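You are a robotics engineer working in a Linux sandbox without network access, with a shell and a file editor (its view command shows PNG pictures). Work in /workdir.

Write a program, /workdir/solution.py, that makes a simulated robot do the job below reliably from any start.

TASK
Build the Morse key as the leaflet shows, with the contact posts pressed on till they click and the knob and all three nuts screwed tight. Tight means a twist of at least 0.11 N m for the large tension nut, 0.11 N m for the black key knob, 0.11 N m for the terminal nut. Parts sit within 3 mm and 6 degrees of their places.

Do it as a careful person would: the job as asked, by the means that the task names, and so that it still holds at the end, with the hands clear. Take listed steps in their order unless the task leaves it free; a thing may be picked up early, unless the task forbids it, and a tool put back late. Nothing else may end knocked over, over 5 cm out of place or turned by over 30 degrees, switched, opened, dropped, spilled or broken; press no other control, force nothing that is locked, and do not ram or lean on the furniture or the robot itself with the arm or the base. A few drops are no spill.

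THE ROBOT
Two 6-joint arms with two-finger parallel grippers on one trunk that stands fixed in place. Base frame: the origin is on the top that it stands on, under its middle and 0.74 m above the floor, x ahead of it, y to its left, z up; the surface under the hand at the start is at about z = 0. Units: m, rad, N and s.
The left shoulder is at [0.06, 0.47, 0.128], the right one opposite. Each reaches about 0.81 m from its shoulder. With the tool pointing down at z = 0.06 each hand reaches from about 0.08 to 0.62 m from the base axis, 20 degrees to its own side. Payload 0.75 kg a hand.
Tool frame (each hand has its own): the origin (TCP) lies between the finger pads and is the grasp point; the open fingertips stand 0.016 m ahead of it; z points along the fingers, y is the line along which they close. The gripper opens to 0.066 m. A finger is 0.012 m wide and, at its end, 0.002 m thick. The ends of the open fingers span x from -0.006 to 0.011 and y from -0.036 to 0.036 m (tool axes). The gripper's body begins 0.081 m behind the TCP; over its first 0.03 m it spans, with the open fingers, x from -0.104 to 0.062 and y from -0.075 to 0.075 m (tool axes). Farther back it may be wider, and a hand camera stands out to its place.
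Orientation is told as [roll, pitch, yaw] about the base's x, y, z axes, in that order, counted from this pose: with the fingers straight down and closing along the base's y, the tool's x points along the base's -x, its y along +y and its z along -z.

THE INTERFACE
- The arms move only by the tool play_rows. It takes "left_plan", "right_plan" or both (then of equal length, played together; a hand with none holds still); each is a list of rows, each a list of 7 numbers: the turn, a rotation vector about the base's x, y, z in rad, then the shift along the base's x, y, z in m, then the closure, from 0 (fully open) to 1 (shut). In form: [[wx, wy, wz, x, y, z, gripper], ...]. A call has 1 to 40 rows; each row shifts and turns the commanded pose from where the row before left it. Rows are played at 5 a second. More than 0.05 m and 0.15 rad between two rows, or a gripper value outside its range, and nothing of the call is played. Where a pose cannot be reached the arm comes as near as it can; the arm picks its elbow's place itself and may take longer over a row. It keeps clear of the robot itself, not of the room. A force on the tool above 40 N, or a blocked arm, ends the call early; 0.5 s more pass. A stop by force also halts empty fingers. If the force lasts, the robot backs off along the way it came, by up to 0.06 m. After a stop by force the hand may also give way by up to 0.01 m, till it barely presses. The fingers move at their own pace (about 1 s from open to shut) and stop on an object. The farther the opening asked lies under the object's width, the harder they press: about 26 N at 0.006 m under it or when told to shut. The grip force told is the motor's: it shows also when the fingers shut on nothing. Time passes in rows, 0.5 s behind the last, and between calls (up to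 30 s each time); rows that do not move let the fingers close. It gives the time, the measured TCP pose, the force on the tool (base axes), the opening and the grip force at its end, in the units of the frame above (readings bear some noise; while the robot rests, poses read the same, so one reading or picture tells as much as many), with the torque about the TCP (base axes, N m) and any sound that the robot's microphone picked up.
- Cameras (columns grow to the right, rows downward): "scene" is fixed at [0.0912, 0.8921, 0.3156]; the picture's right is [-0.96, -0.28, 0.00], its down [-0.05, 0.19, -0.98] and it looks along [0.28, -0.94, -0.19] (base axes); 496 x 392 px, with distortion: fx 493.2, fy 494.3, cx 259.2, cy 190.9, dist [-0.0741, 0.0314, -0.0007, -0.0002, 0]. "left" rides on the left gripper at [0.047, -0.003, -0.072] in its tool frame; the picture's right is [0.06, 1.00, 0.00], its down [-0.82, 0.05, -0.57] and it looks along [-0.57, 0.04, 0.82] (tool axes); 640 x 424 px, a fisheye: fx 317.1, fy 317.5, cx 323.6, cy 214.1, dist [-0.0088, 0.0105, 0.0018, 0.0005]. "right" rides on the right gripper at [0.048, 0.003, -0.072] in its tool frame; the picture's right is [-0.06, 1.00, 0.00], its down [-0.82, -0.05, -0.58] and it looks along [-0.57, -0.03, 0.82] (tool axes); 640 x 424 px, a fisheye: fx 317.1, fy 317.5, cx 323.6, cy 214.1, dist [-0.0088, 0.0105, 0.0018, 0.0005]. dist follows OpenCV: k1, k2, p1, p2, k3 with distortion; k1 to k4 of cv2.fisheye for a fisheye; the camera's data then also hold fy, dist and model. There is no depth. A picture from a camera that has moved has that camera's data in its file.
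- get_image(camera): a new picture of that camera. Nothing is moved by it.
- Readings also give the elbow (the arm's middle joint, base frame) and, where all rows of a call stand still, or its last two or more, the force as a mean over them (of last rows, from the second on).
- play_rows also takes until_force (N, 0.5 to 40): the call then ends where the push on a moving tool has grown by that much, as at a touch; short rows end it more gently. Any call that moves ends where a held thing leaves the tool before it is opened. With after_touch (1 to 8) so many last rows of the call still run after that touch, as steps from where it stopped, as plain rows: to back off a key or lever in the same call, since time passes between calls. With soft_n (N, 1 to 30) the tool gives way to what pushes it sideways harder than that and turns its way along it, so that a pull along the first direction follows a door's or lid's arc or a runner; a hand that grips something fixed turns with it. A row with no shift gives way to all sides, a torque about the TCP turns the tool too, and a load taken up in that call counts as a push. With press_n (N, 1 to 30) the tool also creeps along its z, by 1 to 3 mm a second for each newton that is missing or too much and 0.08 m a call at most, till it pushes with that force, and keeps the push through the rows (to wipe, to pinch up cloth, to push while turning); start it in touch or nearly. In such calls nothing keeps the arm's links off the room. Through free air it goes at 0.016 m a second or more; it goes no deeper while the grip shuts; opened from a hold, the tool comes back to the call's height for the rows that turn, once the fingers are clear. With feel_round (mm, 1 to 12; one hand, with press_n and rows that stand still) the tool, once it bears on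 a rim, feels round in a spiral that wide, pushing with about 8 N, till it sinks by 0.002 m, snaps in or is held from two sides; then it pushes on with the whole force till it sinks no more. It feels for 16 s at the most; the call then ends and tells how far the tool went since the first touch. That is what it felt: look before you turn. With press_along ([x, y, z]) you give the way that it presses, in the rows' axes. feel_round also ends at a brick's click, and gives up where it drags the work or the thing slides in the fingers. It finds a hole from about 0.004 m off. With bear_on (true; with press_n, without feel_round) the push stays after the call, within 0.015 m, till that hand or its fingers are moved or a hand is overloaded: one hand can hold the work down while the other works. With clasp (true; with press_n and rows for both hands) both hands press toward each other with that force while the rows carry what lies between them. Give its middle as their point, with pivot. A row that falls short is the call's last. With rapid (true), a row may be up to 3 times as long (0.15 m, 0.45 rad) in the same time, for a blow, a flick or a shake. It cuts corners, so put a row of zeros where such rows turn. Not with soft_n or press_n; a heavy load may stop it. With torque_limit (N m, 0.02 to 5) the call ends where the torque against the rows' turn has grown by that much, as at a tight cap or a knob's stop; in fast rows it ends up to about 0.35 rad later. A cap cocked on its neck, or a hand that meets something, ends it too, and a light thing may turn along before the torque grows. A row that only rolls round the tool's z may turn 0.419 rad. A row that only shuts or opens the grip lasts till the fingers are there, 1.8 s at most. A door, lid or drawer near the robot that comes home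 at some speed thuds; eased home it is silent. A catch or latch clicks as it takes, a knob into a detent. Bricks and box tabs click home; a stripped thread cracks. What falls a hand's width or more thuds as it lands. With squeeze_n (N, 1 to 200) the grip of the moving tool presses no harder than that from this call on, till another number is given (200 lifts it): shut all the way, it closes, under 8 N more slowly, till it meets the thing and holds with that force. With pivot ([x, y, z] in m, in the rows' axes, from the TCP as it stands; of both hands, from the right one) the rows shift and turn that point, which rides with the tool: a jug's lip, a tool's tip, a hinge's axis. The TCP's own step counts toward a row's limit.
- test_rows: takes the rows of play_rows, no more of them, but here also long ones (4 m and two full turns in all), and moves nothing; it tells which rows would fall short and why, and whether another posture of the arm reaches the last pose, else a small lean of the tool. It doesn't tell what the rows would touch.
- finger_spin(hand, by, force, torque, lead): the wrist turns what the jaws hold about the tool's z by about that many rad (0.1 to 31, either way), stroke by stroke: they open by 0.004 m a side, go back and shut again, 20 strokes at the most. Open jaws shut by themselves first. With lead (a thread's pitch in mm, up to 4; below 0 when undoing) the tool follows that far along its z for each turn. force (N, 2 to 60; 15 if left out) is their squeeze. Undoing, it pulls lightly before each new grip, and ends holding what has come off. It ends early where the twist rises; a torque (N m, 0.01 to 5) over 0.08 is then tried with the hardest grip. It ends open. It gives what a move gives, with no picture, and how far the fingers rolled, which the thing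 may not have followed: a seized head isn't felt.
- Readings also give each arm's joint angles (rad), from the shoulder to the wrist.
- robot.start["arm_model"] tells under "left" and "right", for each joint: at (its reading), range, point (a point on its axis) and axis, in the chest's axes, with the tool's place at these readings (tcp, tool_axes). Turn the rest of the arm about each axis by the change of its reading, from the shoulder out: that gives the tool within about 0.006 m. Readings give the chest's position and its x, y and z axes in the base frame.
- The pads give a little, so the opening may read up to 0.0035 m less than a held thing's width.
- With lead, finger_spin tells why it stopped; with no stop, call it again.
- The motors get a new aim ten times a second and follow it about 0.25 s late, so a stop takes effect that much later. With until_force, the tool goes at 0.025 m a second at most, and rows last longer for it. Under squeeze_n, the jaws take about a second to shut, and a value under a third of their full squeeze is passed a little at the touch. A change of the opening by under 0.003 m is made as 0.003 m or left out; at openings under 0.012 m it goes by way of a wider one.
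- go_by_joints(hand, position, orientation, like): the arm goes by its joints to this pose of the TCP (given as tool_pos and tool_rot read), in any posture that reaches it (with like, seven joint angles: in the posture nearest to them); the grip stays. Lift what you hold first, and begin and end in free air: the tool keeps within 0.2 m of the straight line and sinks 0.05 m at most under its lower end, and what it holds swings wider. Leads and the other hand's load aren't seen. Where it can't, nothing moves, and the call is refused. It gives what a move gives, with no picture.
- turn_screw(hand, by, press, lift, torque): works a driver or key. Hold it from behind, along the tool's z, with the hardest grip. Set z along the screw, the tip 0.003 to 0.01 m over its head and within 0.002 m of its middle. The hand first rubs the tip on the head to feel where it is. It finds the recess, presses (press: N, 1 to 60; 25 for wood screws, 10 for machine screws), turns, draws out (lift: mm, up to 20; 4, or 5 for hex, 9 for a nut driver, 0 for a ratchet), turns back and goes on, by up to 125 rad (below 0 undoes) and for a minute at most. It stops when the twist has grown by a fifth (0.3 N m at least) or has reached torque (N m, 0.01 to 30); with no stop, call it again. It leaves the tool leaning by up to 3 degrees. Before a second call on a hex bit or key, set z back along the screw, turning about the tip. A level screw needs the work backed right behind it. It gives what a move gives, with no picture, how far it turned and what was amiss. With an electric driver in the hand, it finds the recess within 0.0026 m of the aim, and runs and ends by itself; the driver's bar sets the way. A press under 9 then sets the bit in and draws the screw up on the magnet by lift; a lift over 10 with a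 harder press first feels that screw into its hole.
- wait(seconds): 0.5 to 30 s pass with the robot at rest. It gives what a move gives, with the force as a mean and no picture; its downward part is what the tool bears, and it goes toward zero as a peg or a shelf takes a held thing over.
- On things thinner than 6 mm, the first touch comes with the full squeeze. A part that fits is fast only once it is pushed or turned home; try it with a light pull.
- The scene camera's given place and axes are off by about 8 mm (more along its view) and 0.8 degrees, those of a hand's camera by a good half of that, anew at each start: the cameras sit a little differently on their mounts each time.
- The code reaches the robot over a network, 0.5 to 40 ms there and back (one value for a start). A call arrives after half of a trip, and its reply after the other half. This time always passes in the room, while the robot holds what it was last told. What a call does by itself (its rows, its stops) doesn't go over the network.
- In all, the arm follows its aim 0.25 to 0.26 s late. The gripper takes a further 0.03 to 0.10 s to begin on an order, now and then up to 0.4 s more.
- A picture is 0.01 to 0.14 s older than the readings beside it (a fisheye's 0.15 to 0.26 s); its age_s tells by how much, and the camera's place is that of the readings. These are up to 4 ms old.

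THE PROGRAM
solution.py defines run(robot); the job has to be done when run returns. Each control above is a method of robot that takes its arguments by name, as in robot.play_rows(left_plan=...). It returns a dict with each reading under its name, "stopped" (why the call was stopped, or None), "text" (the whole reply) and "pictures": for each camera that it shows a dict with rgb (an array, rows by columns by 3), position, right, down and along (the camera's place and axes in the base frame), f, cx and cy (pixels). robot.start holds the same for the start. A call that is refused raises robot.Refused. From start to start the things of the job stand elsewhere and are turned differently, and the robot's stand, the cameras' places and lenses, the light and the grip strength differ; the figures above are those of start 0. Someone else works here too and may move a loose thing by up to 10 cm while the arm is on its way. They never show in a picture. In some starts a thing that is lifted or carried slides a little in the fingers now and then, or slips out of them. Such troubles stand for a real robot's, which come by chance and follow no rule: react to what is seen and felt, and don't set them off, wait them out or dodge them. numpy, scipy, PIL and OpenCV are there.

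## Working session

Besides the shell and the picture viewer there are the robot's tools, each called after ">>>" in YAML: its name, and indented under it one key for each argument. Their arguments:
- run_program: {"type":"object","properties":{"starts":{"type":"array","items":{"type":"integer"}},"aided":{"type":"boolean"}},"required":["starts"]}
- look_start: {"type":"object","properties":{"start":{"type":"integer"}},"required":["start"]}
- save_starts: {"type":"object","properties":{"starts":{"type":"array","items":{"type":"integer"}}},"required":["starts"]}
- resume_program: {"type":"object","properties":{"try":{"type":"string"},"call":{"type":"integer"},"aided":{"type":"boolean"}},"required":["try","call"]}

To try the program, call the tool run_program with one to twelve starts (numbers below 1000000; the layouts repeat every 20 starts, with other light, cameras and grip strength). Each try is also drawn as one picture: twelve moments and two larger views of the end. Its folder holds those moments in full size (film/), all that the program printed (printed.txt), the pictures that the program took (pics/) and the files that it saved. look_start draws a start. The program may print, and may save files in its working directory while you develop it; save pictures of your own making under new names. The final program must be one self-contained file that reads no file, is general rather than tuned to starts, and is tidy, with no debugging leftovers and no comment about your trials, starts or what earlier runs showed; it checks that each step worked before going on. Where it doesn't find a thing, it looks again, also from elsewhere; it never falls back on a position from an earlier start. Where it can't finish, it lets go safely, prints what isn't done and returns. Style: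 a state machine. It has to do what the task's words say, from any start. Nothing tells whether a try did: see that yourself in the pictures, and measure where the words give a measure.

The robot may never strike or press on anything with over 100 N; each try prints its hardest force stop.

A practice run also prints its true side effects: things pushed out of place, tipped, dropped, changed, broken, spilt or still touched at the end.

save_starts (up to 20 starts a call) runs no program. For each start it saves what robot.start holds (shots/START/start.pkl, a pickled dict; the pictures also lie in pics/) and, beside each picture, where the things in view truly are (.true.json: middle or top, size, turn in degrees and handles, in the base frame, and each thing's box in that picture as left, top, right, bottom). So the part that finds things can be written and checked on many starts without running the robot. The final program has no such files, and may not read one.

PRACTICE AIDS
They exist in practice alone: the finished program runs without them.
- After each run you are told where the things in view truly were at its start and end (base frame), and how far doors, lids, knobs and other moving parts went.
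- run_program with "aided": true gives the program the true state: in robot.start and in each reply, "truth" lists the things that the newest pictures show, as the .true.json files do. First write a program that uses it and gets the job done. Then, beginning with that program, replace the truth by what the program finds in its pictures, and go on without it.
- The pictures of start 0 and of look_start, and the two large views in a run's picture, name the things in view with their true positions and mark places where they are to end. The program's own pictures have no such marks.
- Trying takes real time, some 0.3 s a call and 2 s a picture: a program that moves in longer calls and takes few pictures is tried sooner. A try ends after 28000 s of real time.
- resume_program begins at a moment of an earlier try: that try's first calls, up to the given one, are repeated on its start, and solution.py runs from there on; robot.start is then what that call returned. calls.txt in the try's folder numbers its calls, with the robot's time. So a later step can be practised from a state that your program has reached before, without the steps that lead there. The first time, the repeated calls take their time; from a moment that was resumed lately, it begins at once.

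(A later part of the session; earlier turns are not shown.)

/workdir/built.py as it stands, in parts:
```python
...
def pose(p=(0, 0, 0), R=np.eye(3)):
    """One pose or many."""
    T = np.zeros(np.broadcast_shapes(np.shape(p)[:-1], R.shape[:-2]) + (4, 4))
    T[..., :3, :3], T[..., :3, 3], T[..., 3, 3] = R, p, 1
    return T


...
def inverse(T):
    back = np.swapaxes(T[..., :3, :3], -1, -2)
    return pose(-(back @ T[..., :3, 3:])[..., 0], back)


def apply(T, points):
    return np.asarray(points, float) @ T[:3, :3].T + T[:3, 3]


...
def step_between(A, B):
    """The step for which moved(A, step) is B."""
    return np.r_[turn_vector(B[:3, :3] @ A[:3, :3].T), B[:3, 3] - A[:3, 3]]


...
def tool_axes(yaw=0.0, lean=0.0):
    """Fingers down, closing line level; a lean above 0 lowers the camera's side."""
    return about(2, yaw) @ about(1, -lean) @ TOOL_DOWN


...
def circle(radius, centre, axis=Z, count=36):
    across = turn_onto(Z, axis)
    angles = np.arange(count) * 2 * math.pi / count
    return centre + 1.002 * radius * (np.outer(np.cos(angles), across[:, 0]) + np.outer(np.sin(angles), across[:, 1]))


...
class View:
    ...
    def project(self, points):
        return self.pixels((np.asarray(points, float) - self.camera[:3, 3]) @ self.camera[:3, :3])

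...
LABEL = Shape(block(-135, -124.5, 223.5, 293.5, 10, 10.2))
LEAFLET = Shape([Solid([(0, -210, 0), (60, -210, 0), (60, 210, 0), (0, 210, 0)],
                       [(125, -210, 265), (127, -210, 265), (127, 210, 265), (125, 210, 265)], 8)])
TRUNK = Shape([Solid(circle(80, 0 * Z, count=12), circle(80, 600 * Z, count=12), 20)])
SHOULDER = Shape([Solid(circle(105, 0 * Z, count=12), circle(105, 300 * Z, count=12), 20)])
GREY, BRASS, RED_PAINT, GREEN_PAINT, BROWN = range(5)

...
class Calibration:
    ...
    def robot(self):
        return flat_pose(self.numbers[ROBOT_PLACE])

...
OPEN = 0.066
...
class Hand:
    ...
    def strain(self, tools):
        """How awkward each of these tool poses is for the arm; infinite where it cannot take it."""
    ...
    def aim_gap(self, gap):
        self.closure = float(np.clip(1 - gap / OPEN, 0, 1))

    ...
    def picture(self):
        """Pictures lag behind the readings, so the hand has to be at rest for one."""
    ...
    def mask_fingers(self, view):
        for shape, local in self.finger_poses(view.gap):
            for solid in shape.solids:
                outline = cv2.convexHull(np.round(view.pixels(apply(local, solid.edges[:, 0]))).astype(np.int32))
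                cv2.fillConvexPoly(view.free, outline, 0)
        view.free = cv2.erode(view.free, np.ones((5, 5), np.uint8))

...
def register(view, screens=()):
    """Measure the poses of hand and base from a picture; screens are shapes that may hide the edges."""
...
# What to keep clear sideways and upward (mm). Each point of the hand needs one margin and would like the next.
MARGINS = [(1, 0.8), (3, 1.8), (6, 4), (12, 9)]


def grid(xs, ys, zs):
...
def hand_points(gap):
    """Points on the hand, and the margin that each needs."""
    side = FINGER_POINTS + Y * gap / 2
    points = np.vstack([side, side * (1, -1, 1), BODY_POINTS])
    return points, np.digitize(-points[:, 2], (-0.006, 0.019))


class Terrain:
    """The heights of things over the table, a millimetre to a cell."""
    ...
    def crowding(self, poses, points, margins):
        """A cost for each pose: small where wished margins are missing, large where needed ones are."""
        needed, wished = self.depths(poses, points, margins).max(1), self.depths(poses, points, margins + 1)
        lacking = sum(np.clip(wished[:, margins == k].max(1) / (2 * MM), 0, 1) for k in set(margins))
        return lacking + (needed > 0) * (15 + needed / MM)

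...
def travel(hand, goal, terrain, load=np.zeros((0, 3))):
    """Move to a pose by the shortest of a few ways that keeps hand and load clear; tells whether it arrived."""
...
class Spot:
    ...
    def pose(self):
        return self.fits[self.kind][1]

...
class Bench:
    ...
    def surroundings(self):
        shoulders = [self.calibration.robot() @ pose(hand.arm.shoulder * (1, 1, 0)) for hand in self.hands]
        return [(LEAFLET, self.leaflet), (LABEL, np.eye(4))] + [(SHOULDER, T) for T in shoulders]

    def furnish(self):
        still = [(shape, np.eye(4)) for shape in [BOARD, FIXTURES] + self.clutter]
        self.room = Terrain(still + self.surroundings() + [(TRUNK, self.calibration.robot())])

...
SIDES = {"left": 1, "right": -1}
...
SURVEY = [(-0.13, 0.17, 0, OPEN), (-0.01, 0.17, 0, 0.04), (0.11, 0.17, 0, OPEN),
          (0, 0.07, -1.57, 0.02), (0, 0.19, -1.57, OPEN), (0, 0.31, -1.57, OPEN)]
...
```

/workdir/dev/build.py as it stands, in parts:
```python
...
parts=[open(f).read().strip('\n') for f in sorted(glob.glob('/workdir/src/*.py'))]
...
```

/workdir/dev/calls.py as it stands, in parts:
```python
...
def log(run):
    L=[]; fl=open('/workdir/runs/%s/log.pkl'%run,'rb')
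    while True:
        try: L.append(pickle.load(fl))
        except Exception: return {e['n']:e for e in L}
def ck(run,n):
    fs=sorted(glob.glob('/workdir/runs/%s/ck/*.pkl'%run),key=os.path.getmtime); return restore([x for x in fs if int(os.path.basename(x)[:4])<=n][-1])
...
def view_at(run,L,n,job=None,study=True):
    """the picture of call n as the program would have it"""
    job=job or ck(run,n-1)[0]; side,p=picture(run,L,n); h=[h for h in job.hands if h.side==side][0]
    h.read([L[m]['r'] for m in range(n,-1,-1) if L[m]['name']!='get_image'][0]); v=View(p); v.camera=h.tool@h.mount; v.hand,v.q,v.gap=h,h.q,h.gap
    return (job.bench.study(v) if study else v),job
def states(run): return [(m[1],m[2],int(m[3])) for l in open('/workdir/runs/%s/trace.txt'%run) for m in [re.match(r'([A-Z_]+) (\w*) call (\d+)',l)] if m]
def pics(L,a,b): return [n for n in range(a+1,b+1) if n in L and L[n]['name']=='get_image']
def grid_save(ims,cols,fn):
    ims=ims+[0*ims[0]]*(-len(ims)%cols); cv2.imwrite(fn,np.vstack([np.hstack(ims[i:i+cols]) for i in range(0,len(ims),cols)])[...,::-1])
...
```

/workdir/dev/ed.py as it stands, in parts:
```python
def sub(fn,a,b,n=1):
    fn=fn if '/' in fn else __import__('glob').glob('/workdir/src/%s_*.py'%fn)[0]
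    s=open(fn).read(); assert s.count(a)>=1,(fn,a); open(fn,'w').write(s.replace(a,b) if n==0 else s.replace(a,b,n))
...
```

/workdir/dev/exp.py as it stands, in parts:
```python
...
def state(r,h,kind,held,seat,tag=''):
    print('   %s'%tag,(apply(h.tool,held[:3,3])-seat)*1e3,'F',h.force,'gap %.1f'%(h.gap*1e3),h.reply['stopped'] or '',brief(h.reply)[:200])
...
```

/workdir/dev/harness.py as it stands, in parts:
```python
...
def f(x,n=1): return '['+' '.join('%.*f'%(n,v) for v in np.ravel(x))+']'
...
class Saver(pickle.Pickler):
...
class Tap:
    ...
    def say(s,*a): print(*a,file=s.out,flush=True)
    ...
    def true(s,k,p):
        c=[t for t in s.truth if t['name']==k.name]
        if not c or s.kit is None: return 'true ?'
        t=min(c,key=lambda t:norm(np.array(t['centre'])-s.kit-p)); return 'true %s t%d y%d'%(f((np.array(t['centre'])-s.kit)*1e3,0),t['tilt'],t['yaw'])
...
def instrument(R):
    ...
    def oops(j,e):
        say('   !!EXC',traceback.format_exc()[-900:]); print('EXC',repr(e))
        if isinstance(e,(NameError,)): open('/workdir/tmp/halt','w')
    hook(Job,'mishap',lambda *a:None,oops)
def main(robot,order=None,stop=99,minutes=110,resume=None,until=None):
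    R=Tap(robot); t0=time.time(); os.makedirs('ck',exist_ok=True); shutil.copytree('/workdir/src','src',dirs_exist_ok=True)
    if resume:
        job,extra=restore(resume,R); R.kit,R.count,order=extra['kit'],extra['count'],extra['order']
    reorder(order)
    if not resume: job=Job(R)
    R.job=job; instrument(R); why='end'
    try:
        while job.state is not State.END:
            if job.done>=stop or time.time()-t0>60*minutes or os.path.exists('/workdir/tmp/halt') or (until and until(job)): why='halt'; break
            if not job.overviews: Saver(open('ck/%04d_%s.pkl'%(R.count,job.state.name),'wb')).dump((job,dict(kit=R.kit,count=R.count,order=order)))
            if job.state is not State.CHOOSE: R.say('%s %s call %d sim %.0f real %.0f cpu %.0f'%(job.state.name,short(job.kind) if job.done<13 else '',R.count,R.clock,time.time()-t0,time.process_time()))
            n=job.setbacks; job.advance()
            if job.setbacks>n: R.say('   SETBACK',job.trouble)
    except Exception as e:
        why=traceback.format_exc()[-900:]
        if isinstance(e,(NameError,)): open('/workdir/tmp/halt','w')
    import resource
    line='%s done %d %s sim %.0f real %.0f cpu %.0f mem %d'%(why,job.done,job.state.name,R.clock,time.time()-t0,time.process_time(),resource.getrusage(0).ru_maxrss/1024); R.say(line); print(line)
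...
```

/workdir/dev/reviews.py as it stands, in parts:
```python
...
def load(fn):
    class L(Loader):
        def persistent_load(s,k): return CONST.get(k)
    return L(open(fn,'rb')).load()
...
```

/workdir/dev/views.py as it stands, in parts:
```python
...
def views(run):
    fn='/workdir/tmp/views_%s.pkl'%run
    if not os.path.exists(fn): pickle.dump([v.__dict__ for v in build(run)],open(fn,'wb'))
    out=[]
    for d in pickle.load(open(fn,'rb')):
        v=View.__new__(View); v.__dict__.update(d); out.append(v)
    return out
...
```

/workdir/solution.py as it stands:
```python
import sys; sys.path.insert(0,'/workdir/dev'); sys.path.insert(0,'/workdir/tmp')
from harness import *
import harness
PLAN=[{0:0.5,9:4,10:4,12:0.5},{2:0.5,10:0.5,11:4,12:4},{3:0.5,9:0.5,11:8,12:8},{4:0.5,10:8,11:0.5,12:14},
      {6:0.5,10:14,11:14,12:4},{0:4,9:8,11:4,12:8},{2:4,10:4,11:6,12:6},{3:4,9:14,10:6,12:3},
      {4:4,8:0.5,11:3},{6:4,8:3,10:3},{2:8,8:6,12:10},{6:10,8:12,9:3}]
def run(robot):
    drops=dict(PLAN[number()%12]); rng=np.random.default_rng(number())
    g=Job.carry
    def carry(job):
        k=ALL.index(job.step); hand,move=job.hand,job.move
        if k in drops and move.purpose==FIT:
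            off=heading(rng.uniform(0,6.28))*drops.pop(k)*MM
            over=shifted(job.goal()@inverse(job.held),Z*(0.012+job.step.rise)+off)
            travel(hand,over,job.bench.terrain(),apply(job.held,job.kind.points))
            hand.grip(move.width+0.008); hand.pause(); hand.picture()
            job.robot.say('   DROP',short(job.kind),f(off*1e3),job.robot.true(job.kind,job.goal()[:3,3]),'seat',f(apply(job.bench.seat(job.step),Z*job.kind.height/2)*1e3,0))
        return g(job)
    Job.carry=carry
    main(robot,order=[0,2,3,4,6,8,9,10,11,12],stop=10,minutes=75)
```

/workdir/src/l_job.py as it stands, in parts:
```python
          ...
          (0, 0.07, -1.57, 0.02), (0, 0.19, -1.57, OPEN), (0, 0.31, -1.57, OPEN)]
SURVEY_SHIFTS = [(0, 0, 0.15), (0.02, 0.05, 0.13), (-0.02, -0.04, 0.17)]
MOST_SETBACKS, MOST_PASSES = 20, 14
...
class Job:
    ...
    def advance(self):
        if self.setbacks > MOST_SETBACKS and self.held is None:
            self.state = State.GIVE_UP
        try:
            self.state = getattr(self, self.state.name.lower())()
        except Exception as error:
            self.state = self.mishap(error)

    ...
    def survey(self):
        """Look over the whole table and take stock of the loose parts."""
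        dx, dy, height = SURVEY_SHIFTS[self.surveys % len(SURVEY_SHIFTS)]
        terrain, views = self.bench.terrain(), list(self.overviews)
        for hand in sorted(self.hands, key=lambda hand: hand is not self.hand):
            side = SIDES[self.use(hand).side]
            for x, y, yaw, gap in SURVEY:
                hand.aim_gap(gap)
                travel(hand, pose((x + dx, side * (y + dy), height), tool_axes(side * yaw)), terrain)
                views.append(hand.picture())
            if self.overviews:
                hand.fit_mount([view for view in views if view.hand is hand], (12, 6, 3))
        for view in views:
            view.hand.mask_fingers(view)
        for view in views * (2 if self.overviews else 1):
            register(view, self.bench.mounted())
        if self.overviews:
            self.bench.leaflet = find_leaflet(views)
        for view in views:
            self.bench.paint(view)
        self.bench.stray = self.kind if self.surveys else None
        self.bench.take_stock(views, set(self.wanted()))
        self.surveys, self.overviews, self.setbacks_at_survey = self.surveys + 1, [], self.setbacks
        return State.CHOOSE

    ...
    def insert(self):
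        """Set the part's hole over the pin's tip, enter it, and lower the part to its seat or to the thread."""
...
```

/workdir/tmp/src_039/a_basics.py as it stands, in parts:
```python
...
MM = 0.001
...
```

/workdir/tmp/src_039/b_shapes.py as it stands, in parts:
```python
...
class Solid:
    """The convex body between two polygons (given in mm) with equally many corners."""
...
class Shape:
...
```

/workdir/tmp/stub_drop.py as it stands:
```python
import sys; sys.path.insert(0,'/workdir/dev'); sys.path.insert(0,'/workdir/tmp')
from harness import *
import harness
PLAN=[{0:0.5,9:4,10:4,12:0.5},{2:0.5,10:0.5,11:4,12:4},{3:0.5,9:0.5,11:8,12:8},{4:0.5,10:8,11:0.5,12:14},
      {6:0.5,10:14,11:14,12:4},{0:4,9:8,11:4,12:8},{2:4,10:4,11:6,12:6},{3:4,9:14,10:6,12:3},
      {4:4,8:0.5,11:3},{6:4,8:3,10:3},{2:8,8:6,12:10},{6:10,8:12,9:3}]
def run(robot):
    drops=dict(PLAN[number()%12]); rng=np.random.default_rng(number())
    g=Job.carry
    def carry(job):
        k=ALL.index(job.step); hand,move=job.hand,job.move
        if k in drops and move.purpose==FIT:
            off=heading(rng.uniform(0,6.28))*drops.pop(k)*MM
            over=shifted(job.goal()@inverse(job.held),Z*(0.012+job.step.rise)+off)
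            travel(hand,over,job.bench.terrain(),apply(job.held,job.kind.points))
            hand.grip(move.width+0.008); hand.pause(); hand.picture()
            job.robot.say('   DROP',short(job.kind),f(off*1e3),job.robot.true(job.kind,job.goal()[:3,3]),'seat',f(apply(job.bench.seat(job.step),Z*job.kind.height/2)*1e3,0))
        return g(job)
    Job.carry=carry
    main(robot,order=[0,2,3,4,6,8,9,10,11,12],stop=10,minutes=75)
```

View /workdir/start0/pics/000_scene.png

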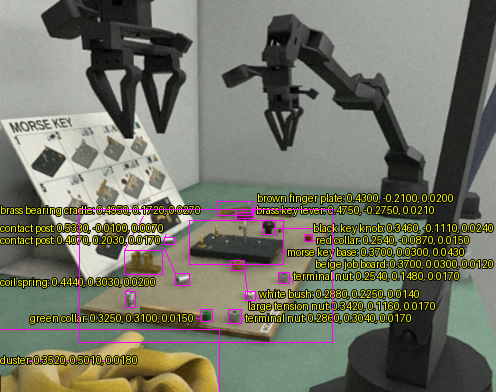

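View /workdir/runs/040_start178/film.png

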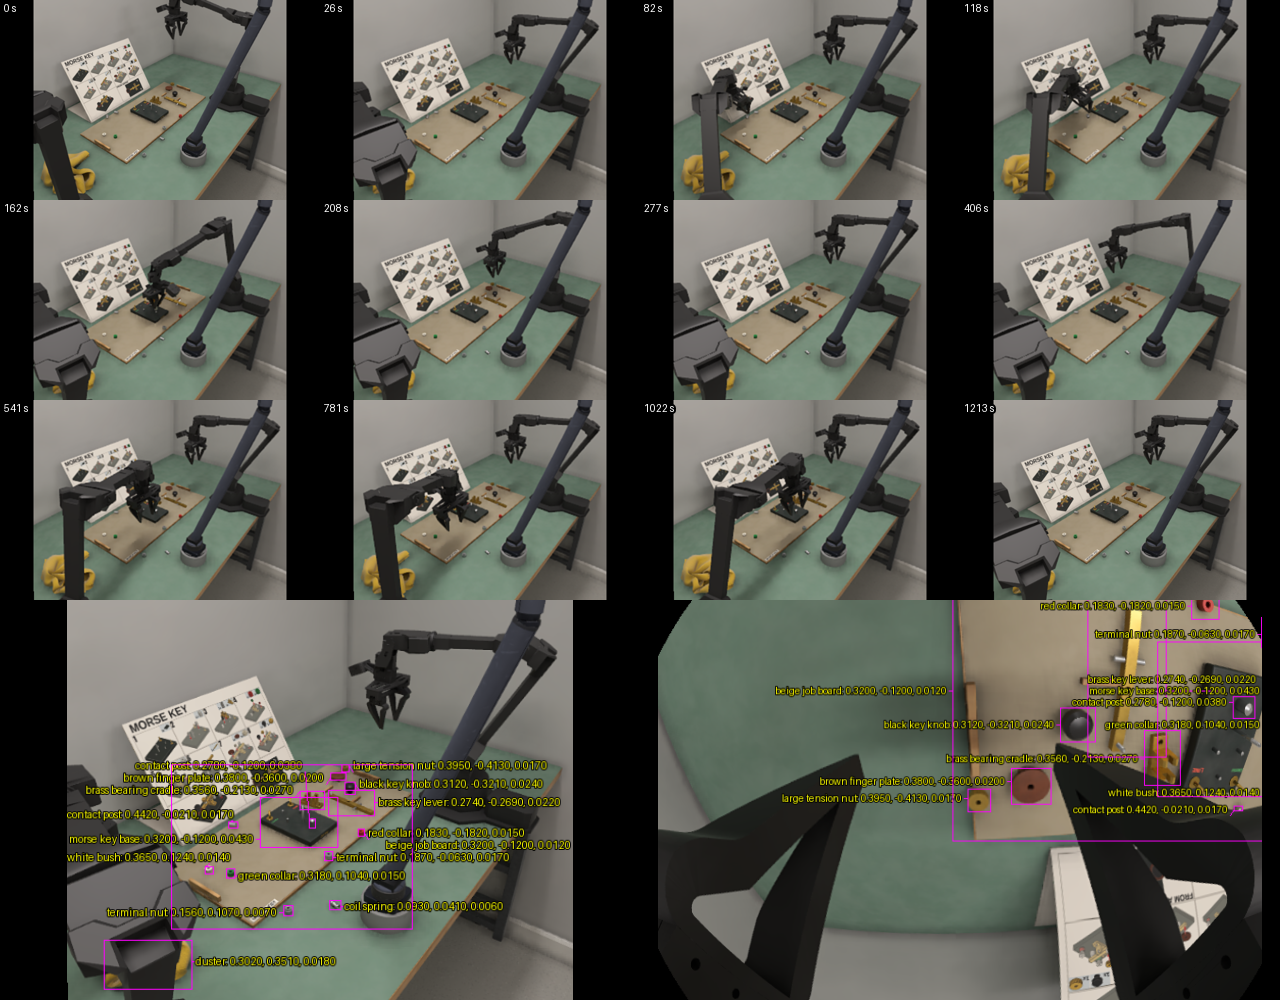

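```bash
cd /workdir; cp -r src tmp/src_040; cat dev/ed.py; python - <<'E'
import json,glob
for n in range(20):
    fs=glob.glob('/workdir/shots/%d/**/*scene.true.json'%n,recursive=True)
    if not fs: continue
    t=json.load(open(fs[0])); t=t if isinstance(t,list) else t.get('things',t)
    for x in t:
        if 'board' in x['name']: print(n,x.get('centre'),x.get('yaw'),end=' | ')
E
cat > tmp/stub_probe.py <<'E'
import sys; sys.path.insert(0,'/workdir/dev'); sys.path.insert(0,'/workdir/tmp')
from harness import *
def run(robot):
    R=Tap(robot); job=Job(R); R.job=job; instrument(R); os.makedirs('ck',exist_ok=True)
    job.advance(); job.advance()
    Saver(open('ck/%04d_%s.pkl'%(R.count,job.state.name),'wb')).dump((job,dict(kit=R.kit,count=R.count,order=None)))
    terrain=job.bench.terrain(); B=job.calibration.robot()
    for hand in sorted(job.hands,key=lambda h:h is not job.hand):
        side=SIDES[job.use(hand).side]
        for x,y,yaw,gap in [(0.08,0.33,0,OPEN),(-0.09,0.27,3.14,OPEN),(-0.09,0.1,2.8,OPEN)]:
            T=pose((x,side*y,0.15),tool_axes(side*yaw)); hand.aim_gap(gap)
            R.say(hand.side,x,y,'strain',hand.strain(T[None]),'crowd',terrain.crowding(T[None],*hand_points(gap)))
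            R.say(travel(hand,T,terrain)); hand.picture()
        travel(hand,B@pose((0.2,side*0.1,0.15),tool_axes(-side*1.2)),terrain); hand.picture()
        for yaw in (0,-0.8,-1.57,-2.4,3.14,0.8):
            for y in (0.04,-0.04):
              out=[]
              for x in (0.15,0.12,0.09,0.06):
                T=pose((x,side*y,0.02),tool_axes(side*yaw)); s=step_between(hand.told,T)
                r=robot.test_rows(**{hand.side+'_plan':[list(map(float,s))+[0.5]]})
                out.append('%.2f %s'%(x,re.sub(r'\s+',' ',r['text'])[:110]))
              R.say(hand.side,yaw,y,' || '.join(out))
E
cp tmp/stub_probe.py solution.py
```

```text
def sub(fn,a,b,n=1):
    fn=fn if '/' in fn else __import__('glob').glob('/workdir/src/%s_*.py'%fn)[0]
    s=open(fn).read(); assert s.count(a)>=1,(fn,a); open(fn,'w').write(s.replace(a,b) if n==0 else s.replace(a,b,n))
def between(fn,a,b,new):
    """replace from the start of a up to (not including) b"""
    fn=fn if '/' in fn else __import__('glob').glob('/workdir/src/%s_*.py'%fn)[0]
    s=open(fn).read(); i=s.index(a); j=s.index(b,i+1) if b else len(s); open(fn,'w').write(s[:i]+new+s[j:])
0 [0.37, 0.03, 0.012] -90.0 | 1 [0.32, -0.07, 0.012] -90.0 | 2 [0.32, -0.07, 0.012] -90.0 | 3 [0.37, -0.07, 0.012] -90.0 | 4 [0.37, -0.07, 0.012] -90.0 | 5 [0.32, -0.07, 0.012] -90.0 | 6 [0.32, -0.07, 0.012] -90.0 | 7 [0.37, 0.03, 0.012] -90.0 | 8 [0.32, 0.03, 0.012] -90.0 | 9 [0.37, -0.12, 0.012] -90.0 | 10 [0.37, 0.03, 0.012] -90.0 | 11 [0.32, -0.07, 0.012] -90.0 | 12 [0.37, 0.08, 0.012] -90.0 | 13 [0.32, 0.03, 0.012] -90.0 | 14 [0.37, -0.02, 0.012] -90.0 | 15 [0.32, -0.07, 0.012] -90.0 | 16 [0.32, -0.07, 0.012] -90.0 | 17 [0.32, -0.02, 0.012] -90.0 | 18 [0.32, -0.12, 0.012] -90.0 | 19 [0.32, 0.03, 0.012] -90.0 | 
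```

>>> run_program:
  starts: [178]
  aided: true

```text
start 178: the program ran to its end; ended at 108 s after 143 calls; force stops 0; side effects: none; picture: runs/041_start178/film.png
truly, at the start (base frame, m): brass bearing cradle middle [0.356, -0.213, 0.027], turned 9.0 degrees; coil spring middle [0.16, -0.012, 0.006], turned 90.0 degrees; brass key lever middle [0.275, -0.264, 0.026], turned 88.0 degrees; white bush middle [0.365, 0.124, 0.014], turned -126.0 degrees; brown finger plate middle [0.38, -0.36, 0.02], turned -90.0 degrees; green collar middle [0.318, 0.104, 0.015], turned 85.0 degrees; red collar middle [0.183, -0.182, 0.015], turned 14.0 degrees; contact post middle [0.45, 0.031, 0.017], turned 130.0 degrees; contact post middle [0.442, -0.021, 0.017], turned -153.0 degrees; large tension nut middle [0.395, -0.413, 0.017], turned 75.0 degrees; black key knob middle [0.312, -0.321, 0.024], turned -93.0 degrees; terminal nut middle [0.156, 0.107, 0.007], turned 11.0 degrees; terminal nut middle [0.187, -0.063, 0.017], turned -27.0 degrees; duster middle [0.302, 0.351, 0.018], its own corners [[0.232, 0.326, 0.001], [0.18, 0.378, 0.007], [0.45, 0.357, 0.001], [0.328, 0.236, 0.001]], 28% lying open; morse key base middle [0.32, -0.12, 0.043], turned -90.0 degrees; beige job board middle [0.32, -0.12, 0.012], turned -90.0 degrees
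truly, at the end (base frame, m): brass bearing cradle middle [0.356, -0.213, 0.027], turned 9.0 degrees; coil spring middle [0.16, -0.012, 0.006], turned 90.0 degrees; brass key lever middle [0.275, -0.264, 0.026], turned 88.0 degrees; white bush middle [0.365, 0.124, 0.014], turned -126.0 degrees; brown finger plate middle [0.38, -0.36, 0.02], turned -90.0 degrees; green collar middle [0.318, 0.104, 0.015], turned 85.0 degrees; red collar middle [0.183, -0.182, 0.015], turned 14.0 degrees; contact post middle [0.45, 0.031, 0.017], turned 130.0 degrees; contact post middle [0.442, -0.021, 0.017], turned -153.0 degrees; large tension nut middle [0.395, -0.413, 0.017], turned 75.0 degrees; black key knob middle [0.312, -0.321, 0.024], turned -93.0 degrees; terminal nut middle [0.156, 0.107, 0.007], turned 11.0 degrees; terminal nut middle [0.187, -0.063, 0.017], turned -27.0 degrees; morse key base middle [0.32, -0.12, 0.043], turned -90.0 degrees; beige job board middle [0.32, -0.12, 0.012], turned -90.0 degrees; duster middle [0.302, 0.351, 0.018], its own corners [[0.232, 0.326, 0.001], [0.18, 0.378, 0.007], [0.45, 0.357, 0.001], [0.328, 0.236, 0.001]], 28% lying open
```

```bash
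cd /workdir; cut -c1-520 runs/041_start178/trace.txt | grep -v "^   #\|^   !!" | head -60; ls runs/041_start178/pics | grep png | tail -9; python - <<'E'
import sys; sys.path.insert(0,'/workdir/dev')
from calls import *
run='041_start178'; L=log(run); job,ex=ck(run,999); ns=pics(L,0,999)[-8:]; ims=[]
for n in ns:
    v,_=view_at(run,L,n,job,study=False); v.hand.mask_fingers(v); c=v.camera.copy(); ok=register(v); print(n,ok,f(step_between(c,v.camera)*U))
    im=v.rgb.copy()
    for r,z,col in ((80,0,(255,0,255)),(50,0,(255,255,0)),(50,40,(0,255,255))):
        P=apply(job.calibration.robot(),circle(r*MM,Z*z*MM,count=60)); loc=apply(inverse(v.camera),P)
        for u in v.project(P[loc[:,2]>0]): cv2.circle(im,(int(u[0]),int(u[1])),1,col,-1)
    ims.append(cv2.resize(im,None,fx=0.75,fy=0.75,interpolation=cv2.INTER_AREA))
grid_save(ims,4,'tmp/a.png')
E
```

```text
   travel short left [0.9 0.7 -0.4 -9.4 9.5 -18.1]
   stock 1 lever 0.92 [-45 -150]; cradle 1.15 [36 -94]; plate 1.18 [62 -242]; knob 0.95 [-6 -203]; tnut 1.18 [77 -295]; post 0.84 [134 149]; post 0.80 [124 99]; nut 1.01 [-134 55]; red 1.19 [-137 -64]; green 1.20 [-1 224]; bush 1.09 [45 244]; nut 0.87 [-164 228]; spring 0.68 [-160 108]
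right 0.08 0.33 strain [0.] crowd [0.]
True
right -0.09 0.27 strain [0.29] crowd [69.96]
True
right -0.09 0.1 strain [0.25] crowd [0.]
True
right 0 0.04 0.15 every row is in reach || 0.12 every row is in reach || 0.09 every row is in reach || 0.06 right hand would fall short: row 1 (row 1: the arm would meet the robot's body; short by 0.02 m and 0.122 rad;
right 0 -0.04 0.15 every row is in reach || 0.12 every row is in reach || 0.09 every row is in reach || 0.06 right hand would fall short: row 1 (row 1: the arm would meet the robot's body; short by 0.013 m and 0.052 rad
right -0.8 0.04 0.15 every row is in reach || 0.12 every row is in reach || 0.09 right hand would fall short: row 1 (row 1: the arm would meet the robot's body; short by 0.011 m and 0.017 rad || 0.06 right hand would fall short: row 1 (row 1: the arm would meet the robot's body; short by 0.036 m and 0.07 rad;
right -0.8 -0.04 0.15 every row is in reach || 0.12 every row is in reach || 0.09 every row is in reach || 0.06 right hand would fall short: row 1 (row 1: the arm would meet the robot's body; short by 0.013 m and 0.017 rad
right -1.57 0.04 0.15 every row is in reach || 0.12 every row is in reach || 0.09 right hand would fall short: row 1 (row 1: the arm would meet the robot's body; short by 0.01 m and 0.017 rad; || 0.06 right hand would fall short: row 1 (row 1: the arm would meet the robot's body; short by 0.034 m and 0.07 rad;
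right -1.57 -0.04 0.15 every row is in reach || 0.12 every row is in reach || 0.09 right hand would fall short: row 1 (row 1: the arm would meet the robot's body; short by 0.018 m and 0.035 rad || 0.06 right hand would fall short: row 1 (row 1: the arm would meet the robot's body; short by 0.057 m and 0.105 rad
right -2.4 0.04 0.15 every row is in reach || 0.12 every row is in reach || 0.09 every row is in reach || 0.06 right hand would fall short: row 1 (row 1: the arm would meet the robot's body; short by 0.025 m and 0.14 rad;
right -2.4 -0.04 0.15 every row is in reach || 0.12 every row is in reach || 0.09 right hand would fall short: row 1 (row 1: the arm would meet the robot's body; short by 0.014 m and 0.07 rad; || 0.06 right hand would fall short: row 1 (row 1: the arm would meet the robot's body; short by 0.058 m and 0.297 rad
right 3.14 0.04 0.15 every row is in reach || 0.12 every row is in reach || 0.09 right hand would fall short: row 1 (row 1: the arm would meet the robot's body; short by 0.024 m and 0.262 rad || 0.06 right hand would fall short: row 1 (row 1: the arm would meet the robot's body; short by 0.053 m and 0.506 rad
right 3.14 -0.04 0.15 every row is in reach || 0.12 every row is in reach || 0.09 every row is in reach || 0.06 right hand would fall short: row 1 (row 1: the arm would meet the robot's body; short by 0.021 m and 0.175 rad
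right 0.8 0.04 0.15 every row is in reach || 0.12 every row is in reach || 0.09 every row is in reach || 0.06 right hand would fall short: row 1 (row 1: the arm would meet the robot's body; short by 0.009 m and 0.087 rad
right 0.8 -0.04 0.15 every row is in reach || 0.12 every row is in reach || 0.09 right hand would fall short: row 1 (row 1: the arm would meet the robot's body; short by 0.012 m and 0.105 rad || 0.06 right hand would fall short: row 1 (row 1: the arm would meet the robot's body; short by 0.04 m and 0.314 rad;
left 0.08 0.33 strain [0.02] crowd [0.]
True
left -0.09 0.27 strain [0.18] crowd [0.]
True
left -0.09 0.1 strain [0.21] crowd [0.]
True
left 0 0.04 0.15 every row is in reach || 0.12 every row is in reach || 0.09 every row is in reach || 0.06 left hand would fall short: row 1 (row 1: the arm would meet the robot's body; short by 0.015 m and 0.087 rad;
left 0 -0.04 0.15 every row is in reach || 0.12 every row is in reach || 0.09 every row is in reach || 0.06 left hand would fall short: row 1 (row 1: the arm would meet the robot's body; short by 0.01 m and 0.052 rad; 
left -0.8 0.04 0.15 every row is in reach || 0.12 every row is in reach || 0.09 left hand would fall short: row 1 (row 1: the arm would meet the robot's body; short by 0.006 m and 0.017 rad; || 0.06 left hand would fall short: row 1 (row 1: the arm would meet the robot's body; short by 0.029 m and 0.07 rad; 
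left -0.8 -0.04 0.15 every row is in reach || 0.12 every row is in reach || 0.09 every row is in reach || 0.06 left hand would fall short: row 1 (row 1: the arm would meet the robot's body; short by 0.009 m and 0.017 rad;
left -1.57 0.04 0.15 every row is in reach || 0.12 every row is in reach || 0.09 every row is in reach || 0.06 left hand would fall short: row 1 (row 1: the arm would meet the robot's body; short by 0.026 m and 0.052 rad;
left -1.57 -0.04 0.15 every row is in reach || 0.12 every row is in reach || 0.09 left hand would fall short: row 1 (row 1: the arm would meet the robot's body; short by 0.01 m and 0.017 rad;  || 0.06 left hand would fall short: row 1 (row 1: the arm would meet the robot's body; short by 0.052 m and 0.07 rad; 
left -2.4 0.04 0.15 every row is in reach || 0.12 every row is in reach || 0.09 every row is in reach || 0.06 left hand would fall short: row 1 (row 1: the arm would meet the robot's body; short by 0.021 m and 0.14 rad; 
left -2.4 -0.04 0.15 every row is in reach || 0.12 every row is in reach || 0.09 left hand would fall short: row 1 (row 1: the arm would meet the robot's body; short by 0.005 m and 0.035 rad; || 0.06 left hand would fall short: row 1 (row 1: the arm would meet the robot's body; short by 0.048 m and 0.244 rad;
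left 3.14 0.04 0.15 every row is in reach || 0.12 every row is in reach || 0.09 left hand would fall short: row 1 (row 1: the arm would meet the robot's body; short by 0.012 m and 0.122 rad; || 0.06 left hand would fall short: row 1 (row 1: the arm would meet the robot's body; short by 0.04 m and 0.384 rad; 
left 3.14 -0.04 0.15 every row is in reach || 0.12 every row is in reach || 0.09 every row is in reach || 0.06 left hand would fall short: row 1 (row 1: the arm would meet the robot's body; short by 0.023 m and 0.175 rad;
left 0.8 0.04 0.15 every row is in reach || 0.12 every row is in reach || 0.09 every row is in reach || 0.06 every row is in reach
left 0.8 -0.04 0.15 every row is in reach || 0.12 every row is in reach || 0.09 left hand would fall short: row 1 (row 1: the arm would meet the robot's body; short by 0.006 m and 0.052 rad; || 0.06 left hand would fall short: row 1 (row 1: the arm would meet the robot's body; short by 0.034 m and 0.297 rad;
036_right.png
039_right.png
042_right.png
044_right.png
047_right.png
099_left.png
102_left.png
104_left.png
107_left.png
32 True [-0.2 0.1 0.0 0.2 1.3 -0.5]
34 True [0.0 0.2 -0.1 -0.9 0.9 -0.1]
36 True [0.0 0.0 0.0 -0.2 0.4 0.8]
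38 True [0.5 -0.1 -0.2 -1.5 1.1 0.9]
41 True [-0.1 0.1 -0.1 -0.1 -0.4 0.1]
43 True [0.3 0.0 -0.1 -0.1 -1.4 -1.8]
45 True [0.1 -0.2 0.1 -0.1 -1.1 1.6]
47 True [-0.0 -0.1 -0.0 0.4 -0.5 -0.4]
```

View /workdir/tmp/a.png

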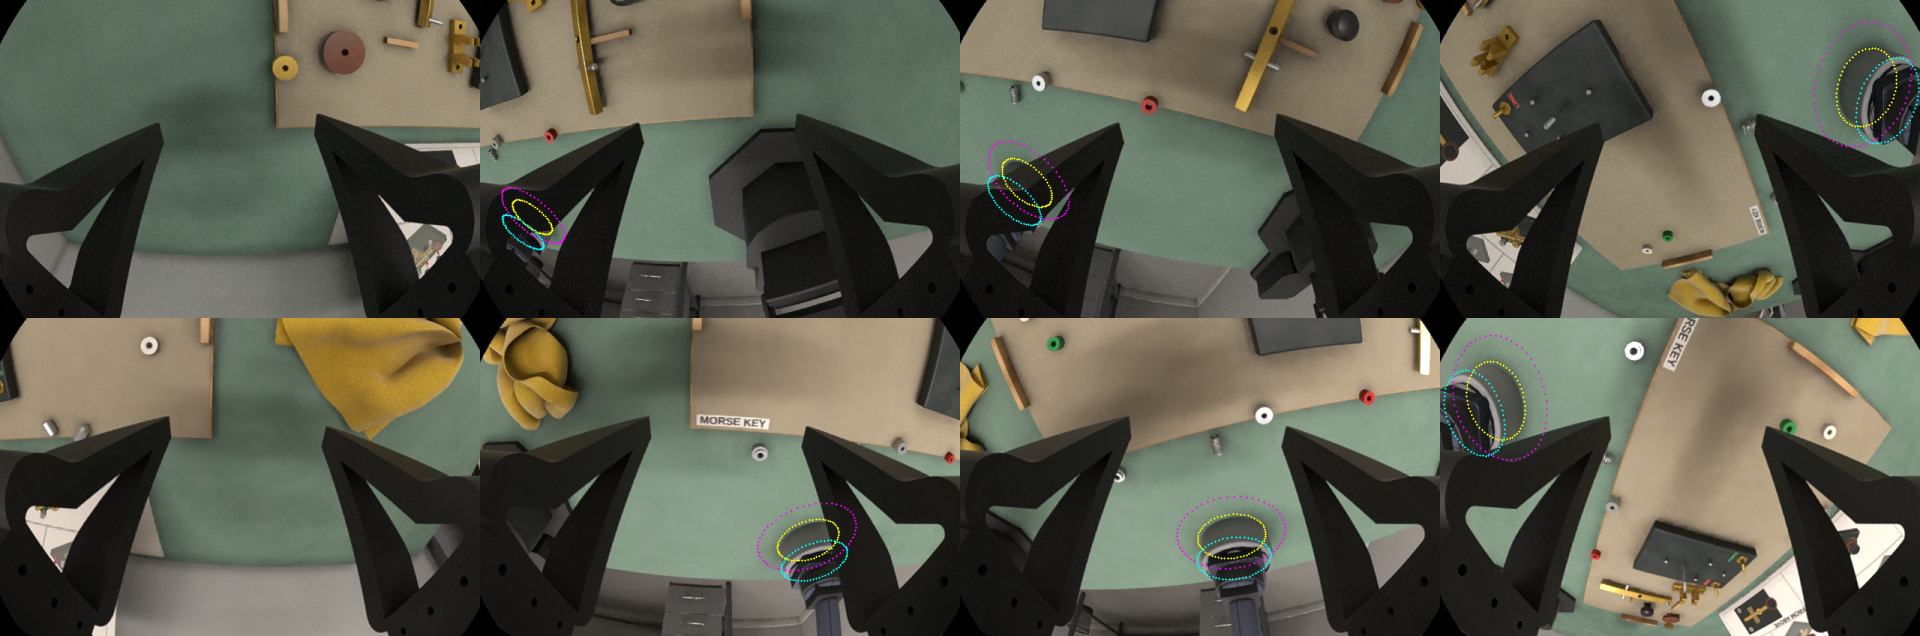

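```bash
cd /workdir; grep -v "^   #" runs/040_start178/trace.txt | sed -n 72,80p | cut -c1-420; python - <<'E'
import sys; sys.path.insert(0,'/workdir/dev')
from calls import *
run='040_start178'; L=log(run); S=states(run); ins=[s for s in S if s[0]=='INSPECT' and s[2]>190][0]; print(ins)
ims=[]
for n in pics(L,ins[2],ins[2]+8)[:2]:
    v,job=view_at(run,L,n); im=v.rgb.copy()
    for sh,T in job.bench.surroundings():
        if sh is SHOULDER:
            P=apply(T,circle(105*MM,0*Z,count=90)); loc=apply(inverse(v.camera),P)
            for u in v.project(P[loc[:,2]>0]): cv2.circle(im,(int(u[0]),int(u[1])),1,(255,0,255),-1)
    u=v.project(np.array([[-0.165,-0.313,0.005]]))[0]; cv2.circle(im,(int(u[0]),int(u[1])),20,(255,255,0),1)
    ims.append(im)
grid_save(ims,2,'tmp/a.png')
E
```

```text
SURVEY spring call 184 sim 352 real 961 cpu 132
   stock 1 lever 1.02 [-45 -150]; cradle 1.14 [37 -91]; cradle 0.56 [-80 439]; plate 1.19 [62 -240]; knob 0.93 [-5 -199]; tnut 1.17 [77 -295]; post 0.72 [124 99]; red 1.18 [-137 -62]; nut 0.80 [-132 52]; nut 0.74 [-165 226]; green 1.11 [-1 225]; bush 1.01 [45 244]; cradle 0.57 [-111 421]; spring 0.31 [-161 -311]
INSPECT spring call 209 sim 414 real 1085 cpu 158
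   review True knob 0.44 spring 0.36 [-170.2 -316.4 13.8] t90 d7 true [-8 -201 24] t0 y-93
PLAN spring call 213 sim 446 real 1130 cpu 160
   plan Rstand 327.6(29,-35>54)@-84,-210
PICK spring call 213 sim 446 real 1130 cpu 160
   !!214 right hand out of reach, approached as far as the arm can: row 1 (row 1: the arm would meet the robot's body; short by 0.005 m and 0.105 rad)
   travel short right [-32.5 -42.7 -83.3 10.1 6.1 16.6]
('INSPECT', 'spring', 209)
```

View /workdir/tmp/a.png

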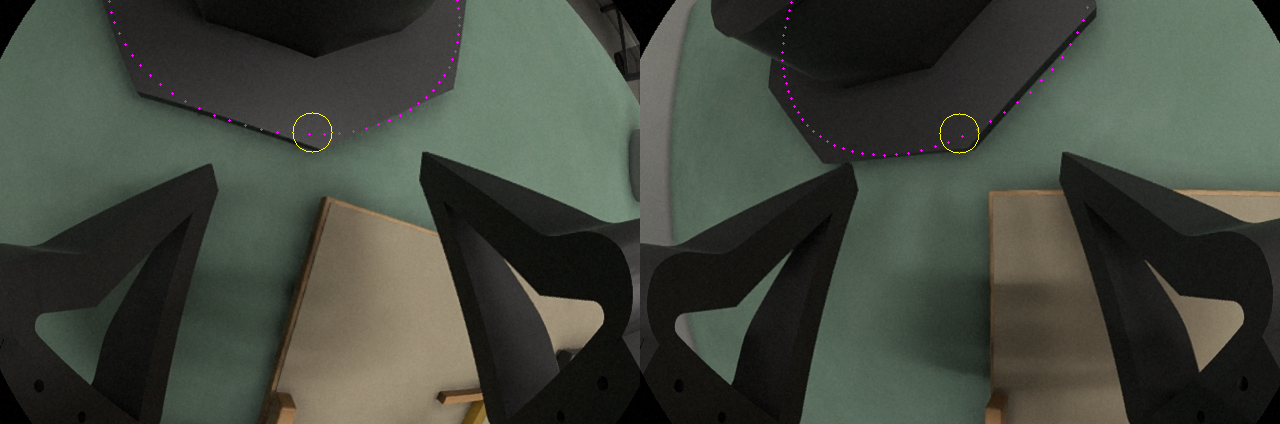

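```bash
cd /workdir; grep -n "def lathe" -A12 src/b_shapes.py; grep -n "def circle" -A5 src/b_shapes.py src/a_basics.py; python - <<'E'
import sys; sys.path.insert(0,'dev')
from ed import *
sub('e','''TRUNK = Shape([Solid(circle(80, 0 * Z, count=12), circle(80, 600 * Z, count=12), 20)])
SHOULDER = Shape([Solid(circle(105, 0 * Z, count=12), circle(105, 300 * Z, count=12), 20)])
''','''TRUNK = Shape([Solid(circle(64, 0 * Z, count=12), circle(45, 600 * Z - 150 * X, count=12), 20)])
SHOULDER = Shape([Solid(circle(radius, 0 * Z, count=12), circle(radius, height * Z, count=12), 20)
                  for radius, height in ((120, 20), (105, 300))])
''')
sub('k','''        shoulders = [self.calibration.robot() @ pose(hand.arm.shoulder * (1, 1, 0)) for hand in self.hands]
        return [(LEAFLET, self.leaflet), (LABEL, np.eye(4))] + [(SHOULDER, T) for T in shoulders]
''','''        robot = self.calibration.robot()
        shoulders = [(SHOULDER, robot @ pose(hand.arm.shoulder * (1, 1, 0))) for hand in self.hands]
        return [(LEAFLET, self.leaflet), (LABEL, np.eye(4)), (TRUNK, robot)] + shoulders
''')
sub('k','''        self.room = Terrain(still + self.surroundings() + [(TRUNK, self.calibration.robot())])''','''        self.room = Terrain(still + self.surroundings())''')
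sub('l','''SURVEY_SHIFTS =''','''OUTSKIRTS = [(0.08, 0.33, 0, OPEN), (-0.09, 0.27, 3.14, OPEN), (-0.09, 0.1, 2.8, OPEN)]
SURVEY_SHIFTS =''')
sub('l','''        """Look over the whole table and take stock of the loose parts."""''','''        """Look over the board, from the second time on also far round it, and take stock of the loose parts."""''')
sub('l','''            for x, y, yaw, gap in SURVEY:
                hand.aim_gap(gap)
                travel(hand, pose((x + dx, side * (y + dy), height), tool_axes(side * yaw)), terrain)
                views.append(hand.picture())
''','''            for x, y, yaw, gap in SURVEY + OUTSKIRTS * (self.surveys > 0):
                tool = pose((x + dx, side * (y + dy), height), tool_axes(side * yaw))
                if terrain.crowding(tool[None], *hand_points(gap)) < CRAMPED:
                    hand.aim_gap(gap)
                    travel(hand, tool, terrain)
                    views.append(hand.picture())
''')
sub('i','''MARGINS = [(1, 0.8), (3, 1.8), (6, 4), (12, 9)]
''','''MARGINS = [(1, 0.8), (3, 1.8), (6, 4), (12, 9)]
CRAMPED = 15
''')
sub('i','(15 + needed / MM)','(CRAMPED + needed / MM)')
E
python dev/build.py
cat > tmp/crowd.py <<'E'
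import sys; sys.path.insert(0,'/workdir/dev')
from calls import *
seen=set()
for d in sorted(glob.glob('/workdir/runs/039_*')+glob.glob('/workdir/runs/040_*')):
    run=os.path.basename(d); job,ex=ck(run,40); key=tuple(np.round(ex['kit'],2))
    if key in seen: continue
    seen.add(key); terrain=job.bench.terrain(); out=[]
    for dx,dy,height in SURVEY_SHIFTS:
        o=''
        for hand in job.hands:
            side=SIDES[hand.side]
            for x,y,yaw,gap in SURVEY+OUTSKIRTS:
                tool=pose((x+dx,side*(y+dy),height),tool_axes(side*yaw))[None]
                o+='C' if terrain.crowding(tool,*hand_points(gap))>=15 else 'u' if not np.isfinite(hand.strain(tool)) else '.'
            o+=' '
        out.append(o)
    print(run,key[:2],' | '.join(out))
E
python tmp/crowd.py
```

```text
45:def lathe(profile, at=(0, 0, 0), axis=Z, count=36):
46-    """Solids of revolution from (radius, height) points in mm."""
47-    at = np.array(at, float)
48-    return [Solid(circle(r0, at + axis * z0, axis, count), circle(r1, at + axis * z1, axis, count), 1.5)
49-            for (r0, z0), (r1, z1) in zip(profile, profile[1:]) if z1 > z0]
50-
51-
52-def block(x0, x1, y0, y1, z0, z1, spacing=2.5):
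53-    outline = [(x0, y0), (x1, y0), (x1, y1), (x0, y1)]
54-    return [Solid([c + (z0,) for c in outline], [c + (z1,) for c in outline], spacing)]
55-
56-
57-def rim(radius, at, normal=Z):
src/b_shapes.py:39:def circle(radius, centre, axis=Z, count=36):
src/b_shapes.py-40-    across = turn_onto(Z, axis)
src/b_shapes.py-41-    angles = np.arange(count) * 2 * math.pi / count
src/b_shapes.py-42-    return centre + 1.002 * radius * (np.outer(np.cos(angles), across[:, 0]) + np.outer(np.sin(angles), across[:, 1]))
src/b_shapes.py-43-
src/b_shapes.py-44-
039_start153 (np.float64(0.32), np.float64(0.03)) ......... .........  | ......... .........  | ......... ......... 
039_start154 (np.float64(0.37), np.float64(-0.02)) ......... .........  | ......... .........  | ......... ......... 
039_start155 (np.float64(0.32), np.float64(-0.07)) ......... .........  | ......... .......C.  | ...u..... ......... 
039_start157 (np.float64(0.32), np.float64(-0.02)) ......... .........  | ......... .........  | ......... ......... 
039_start158 (np.float64(0.32), np.float64(-0.12)) ...u..... .......C.  | ......... .......C.  | ..uu....u .......C. 
039_start160 (np.float64(0.37), np.float64(0.03)) ......... .........  | ......... .........  | ......... ...u..... 
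039_start163 (np.float64(0.37), np.float64(-0.07)) ..uu..... .........  | ......... .........  | ..uu..... ......... 
040_start169 (np.float64(0.37), np.float64(-0.12)) ..uu..... .........  | ..uu..... .......u.  | ..uu....u ......... 
040_start172 (np.float64(0.37), np.float64(0.08)) ......... ..uu.....  | ......... .........  | ......... ..uu..... 
```

```bash
cd /workdir; sed 's/stop=10,minutes=75/stop=2,minutes=12/' tmp/stub_drop.py > solution.py
```

```text
(no output)
```

>>> run_program:
  starts: [178]
  aided: true

```text
start 178: the program ran to its end; ended at 432 s after 201 calls; force stops 0; side effects: none; picture: runs/042_start178/film.png
truly, at the start (base frame, m): brass bearing cradle middle [0.356, -0.213, 0.027], turned 9.0 degrees; coil spring middle [0.16, -0.012, 0.006], turned 90.0 degrees; brass key lever middle [0.275, -0.264, 0.026], turned 88.0 degrees; white bush middle [0.365, 0.124, 0.014], turned -126.0 degrees; brown finger plate middle [0.38, -0.36, 0.02], turned -90.0 degrees; green collar middle [0.318, 0.104, 0.015], turned 85.0 degrees; red collar middle [0.183, -0.182, 0.015], turned 14.0 degrees; contact post middle [0.45, 0.031, 0.017], turned 130.0 degrees; contact post middle [0.442, -0.021, 0.017], turned -153.0 degrees; large tension nut middle [0.395, -0.413, 0.017], turned 75.0 degrees; black key knob middle [0.312, -0.321, 0.024], turned -93.0 degrees; terminal nut middle [0.156, 0.107, 0.007], turned 11.0 degrees; terminal nut middle [0.187, -0.063, 0.017], turned -27.0 degrees; duster middle [0.302, 0.351, 0.018], its own corners [[0.232, 0.326, 0.001], [0.18, 0.378, 0.007], [0.45, 0.357, 0.001], [0.328, 0.236, 0.001]], 28% lying open; morse key base middle [0.32, -0.12, 0.043], turned -90.0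 degrees; beige job board middle [0.32, -0.12, 0.012], turned -90.0 degrees
truly, at the end (base frame, m): brass bearing cradle middle [0.356, -0.213, 0.027], turned 9.0 degrees; coil spring middle [0.308, -0.131, 0.038], turned 97.0 degrees; brass key lever middle [0.275, -0.264, 0.026], turned 89.0 degrees; white bush middle [0.365, 0.124, 0.014], turned -126.0 degrees; brown finger plate middle [0.38, -0.36, 0.02], turned -90.0 degrees; green collar middle [0.318, 0.104, 0.015], turned 85.0 degrees; red collar middle [0.183, -0.182, 0.015], turned 14.0 degrees; contact post middle [0.278, -0.12, 0.038], turned -49.0 degrees; contact post middle [0.442, -0.021, 0.017], turned -153.0 degrees; large tension nut middle [0.395, -0.413, 0.017], turned 75.0 degrees; black key knob middle [0.312, -0.321, 0.024], turned -93.0 degrees; terminal nut middle [0.156, 0.107, 0.007], turned 11.0 degrees; terminal nut middle [0.187, -0.063, 0.017], turned -27.0 degrees; morse key base middle [0.32, -0.12, 0.043], turned -90.0 degrees; beige job board middle [0.32, -0.12, 0.012], turned -90.0 degrees; morse key leaflet middle [0.582, -0.115, 0.133], turned -90.0 degrees
Setback: the coil spring was not where it had been seen.
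Setback: the coil spring slipped from the fingers.
Setback: the coil spring was not seen on its pin.
halt done 1 CHOOSE sim 432 real 764 cpu 137 mem 219
```

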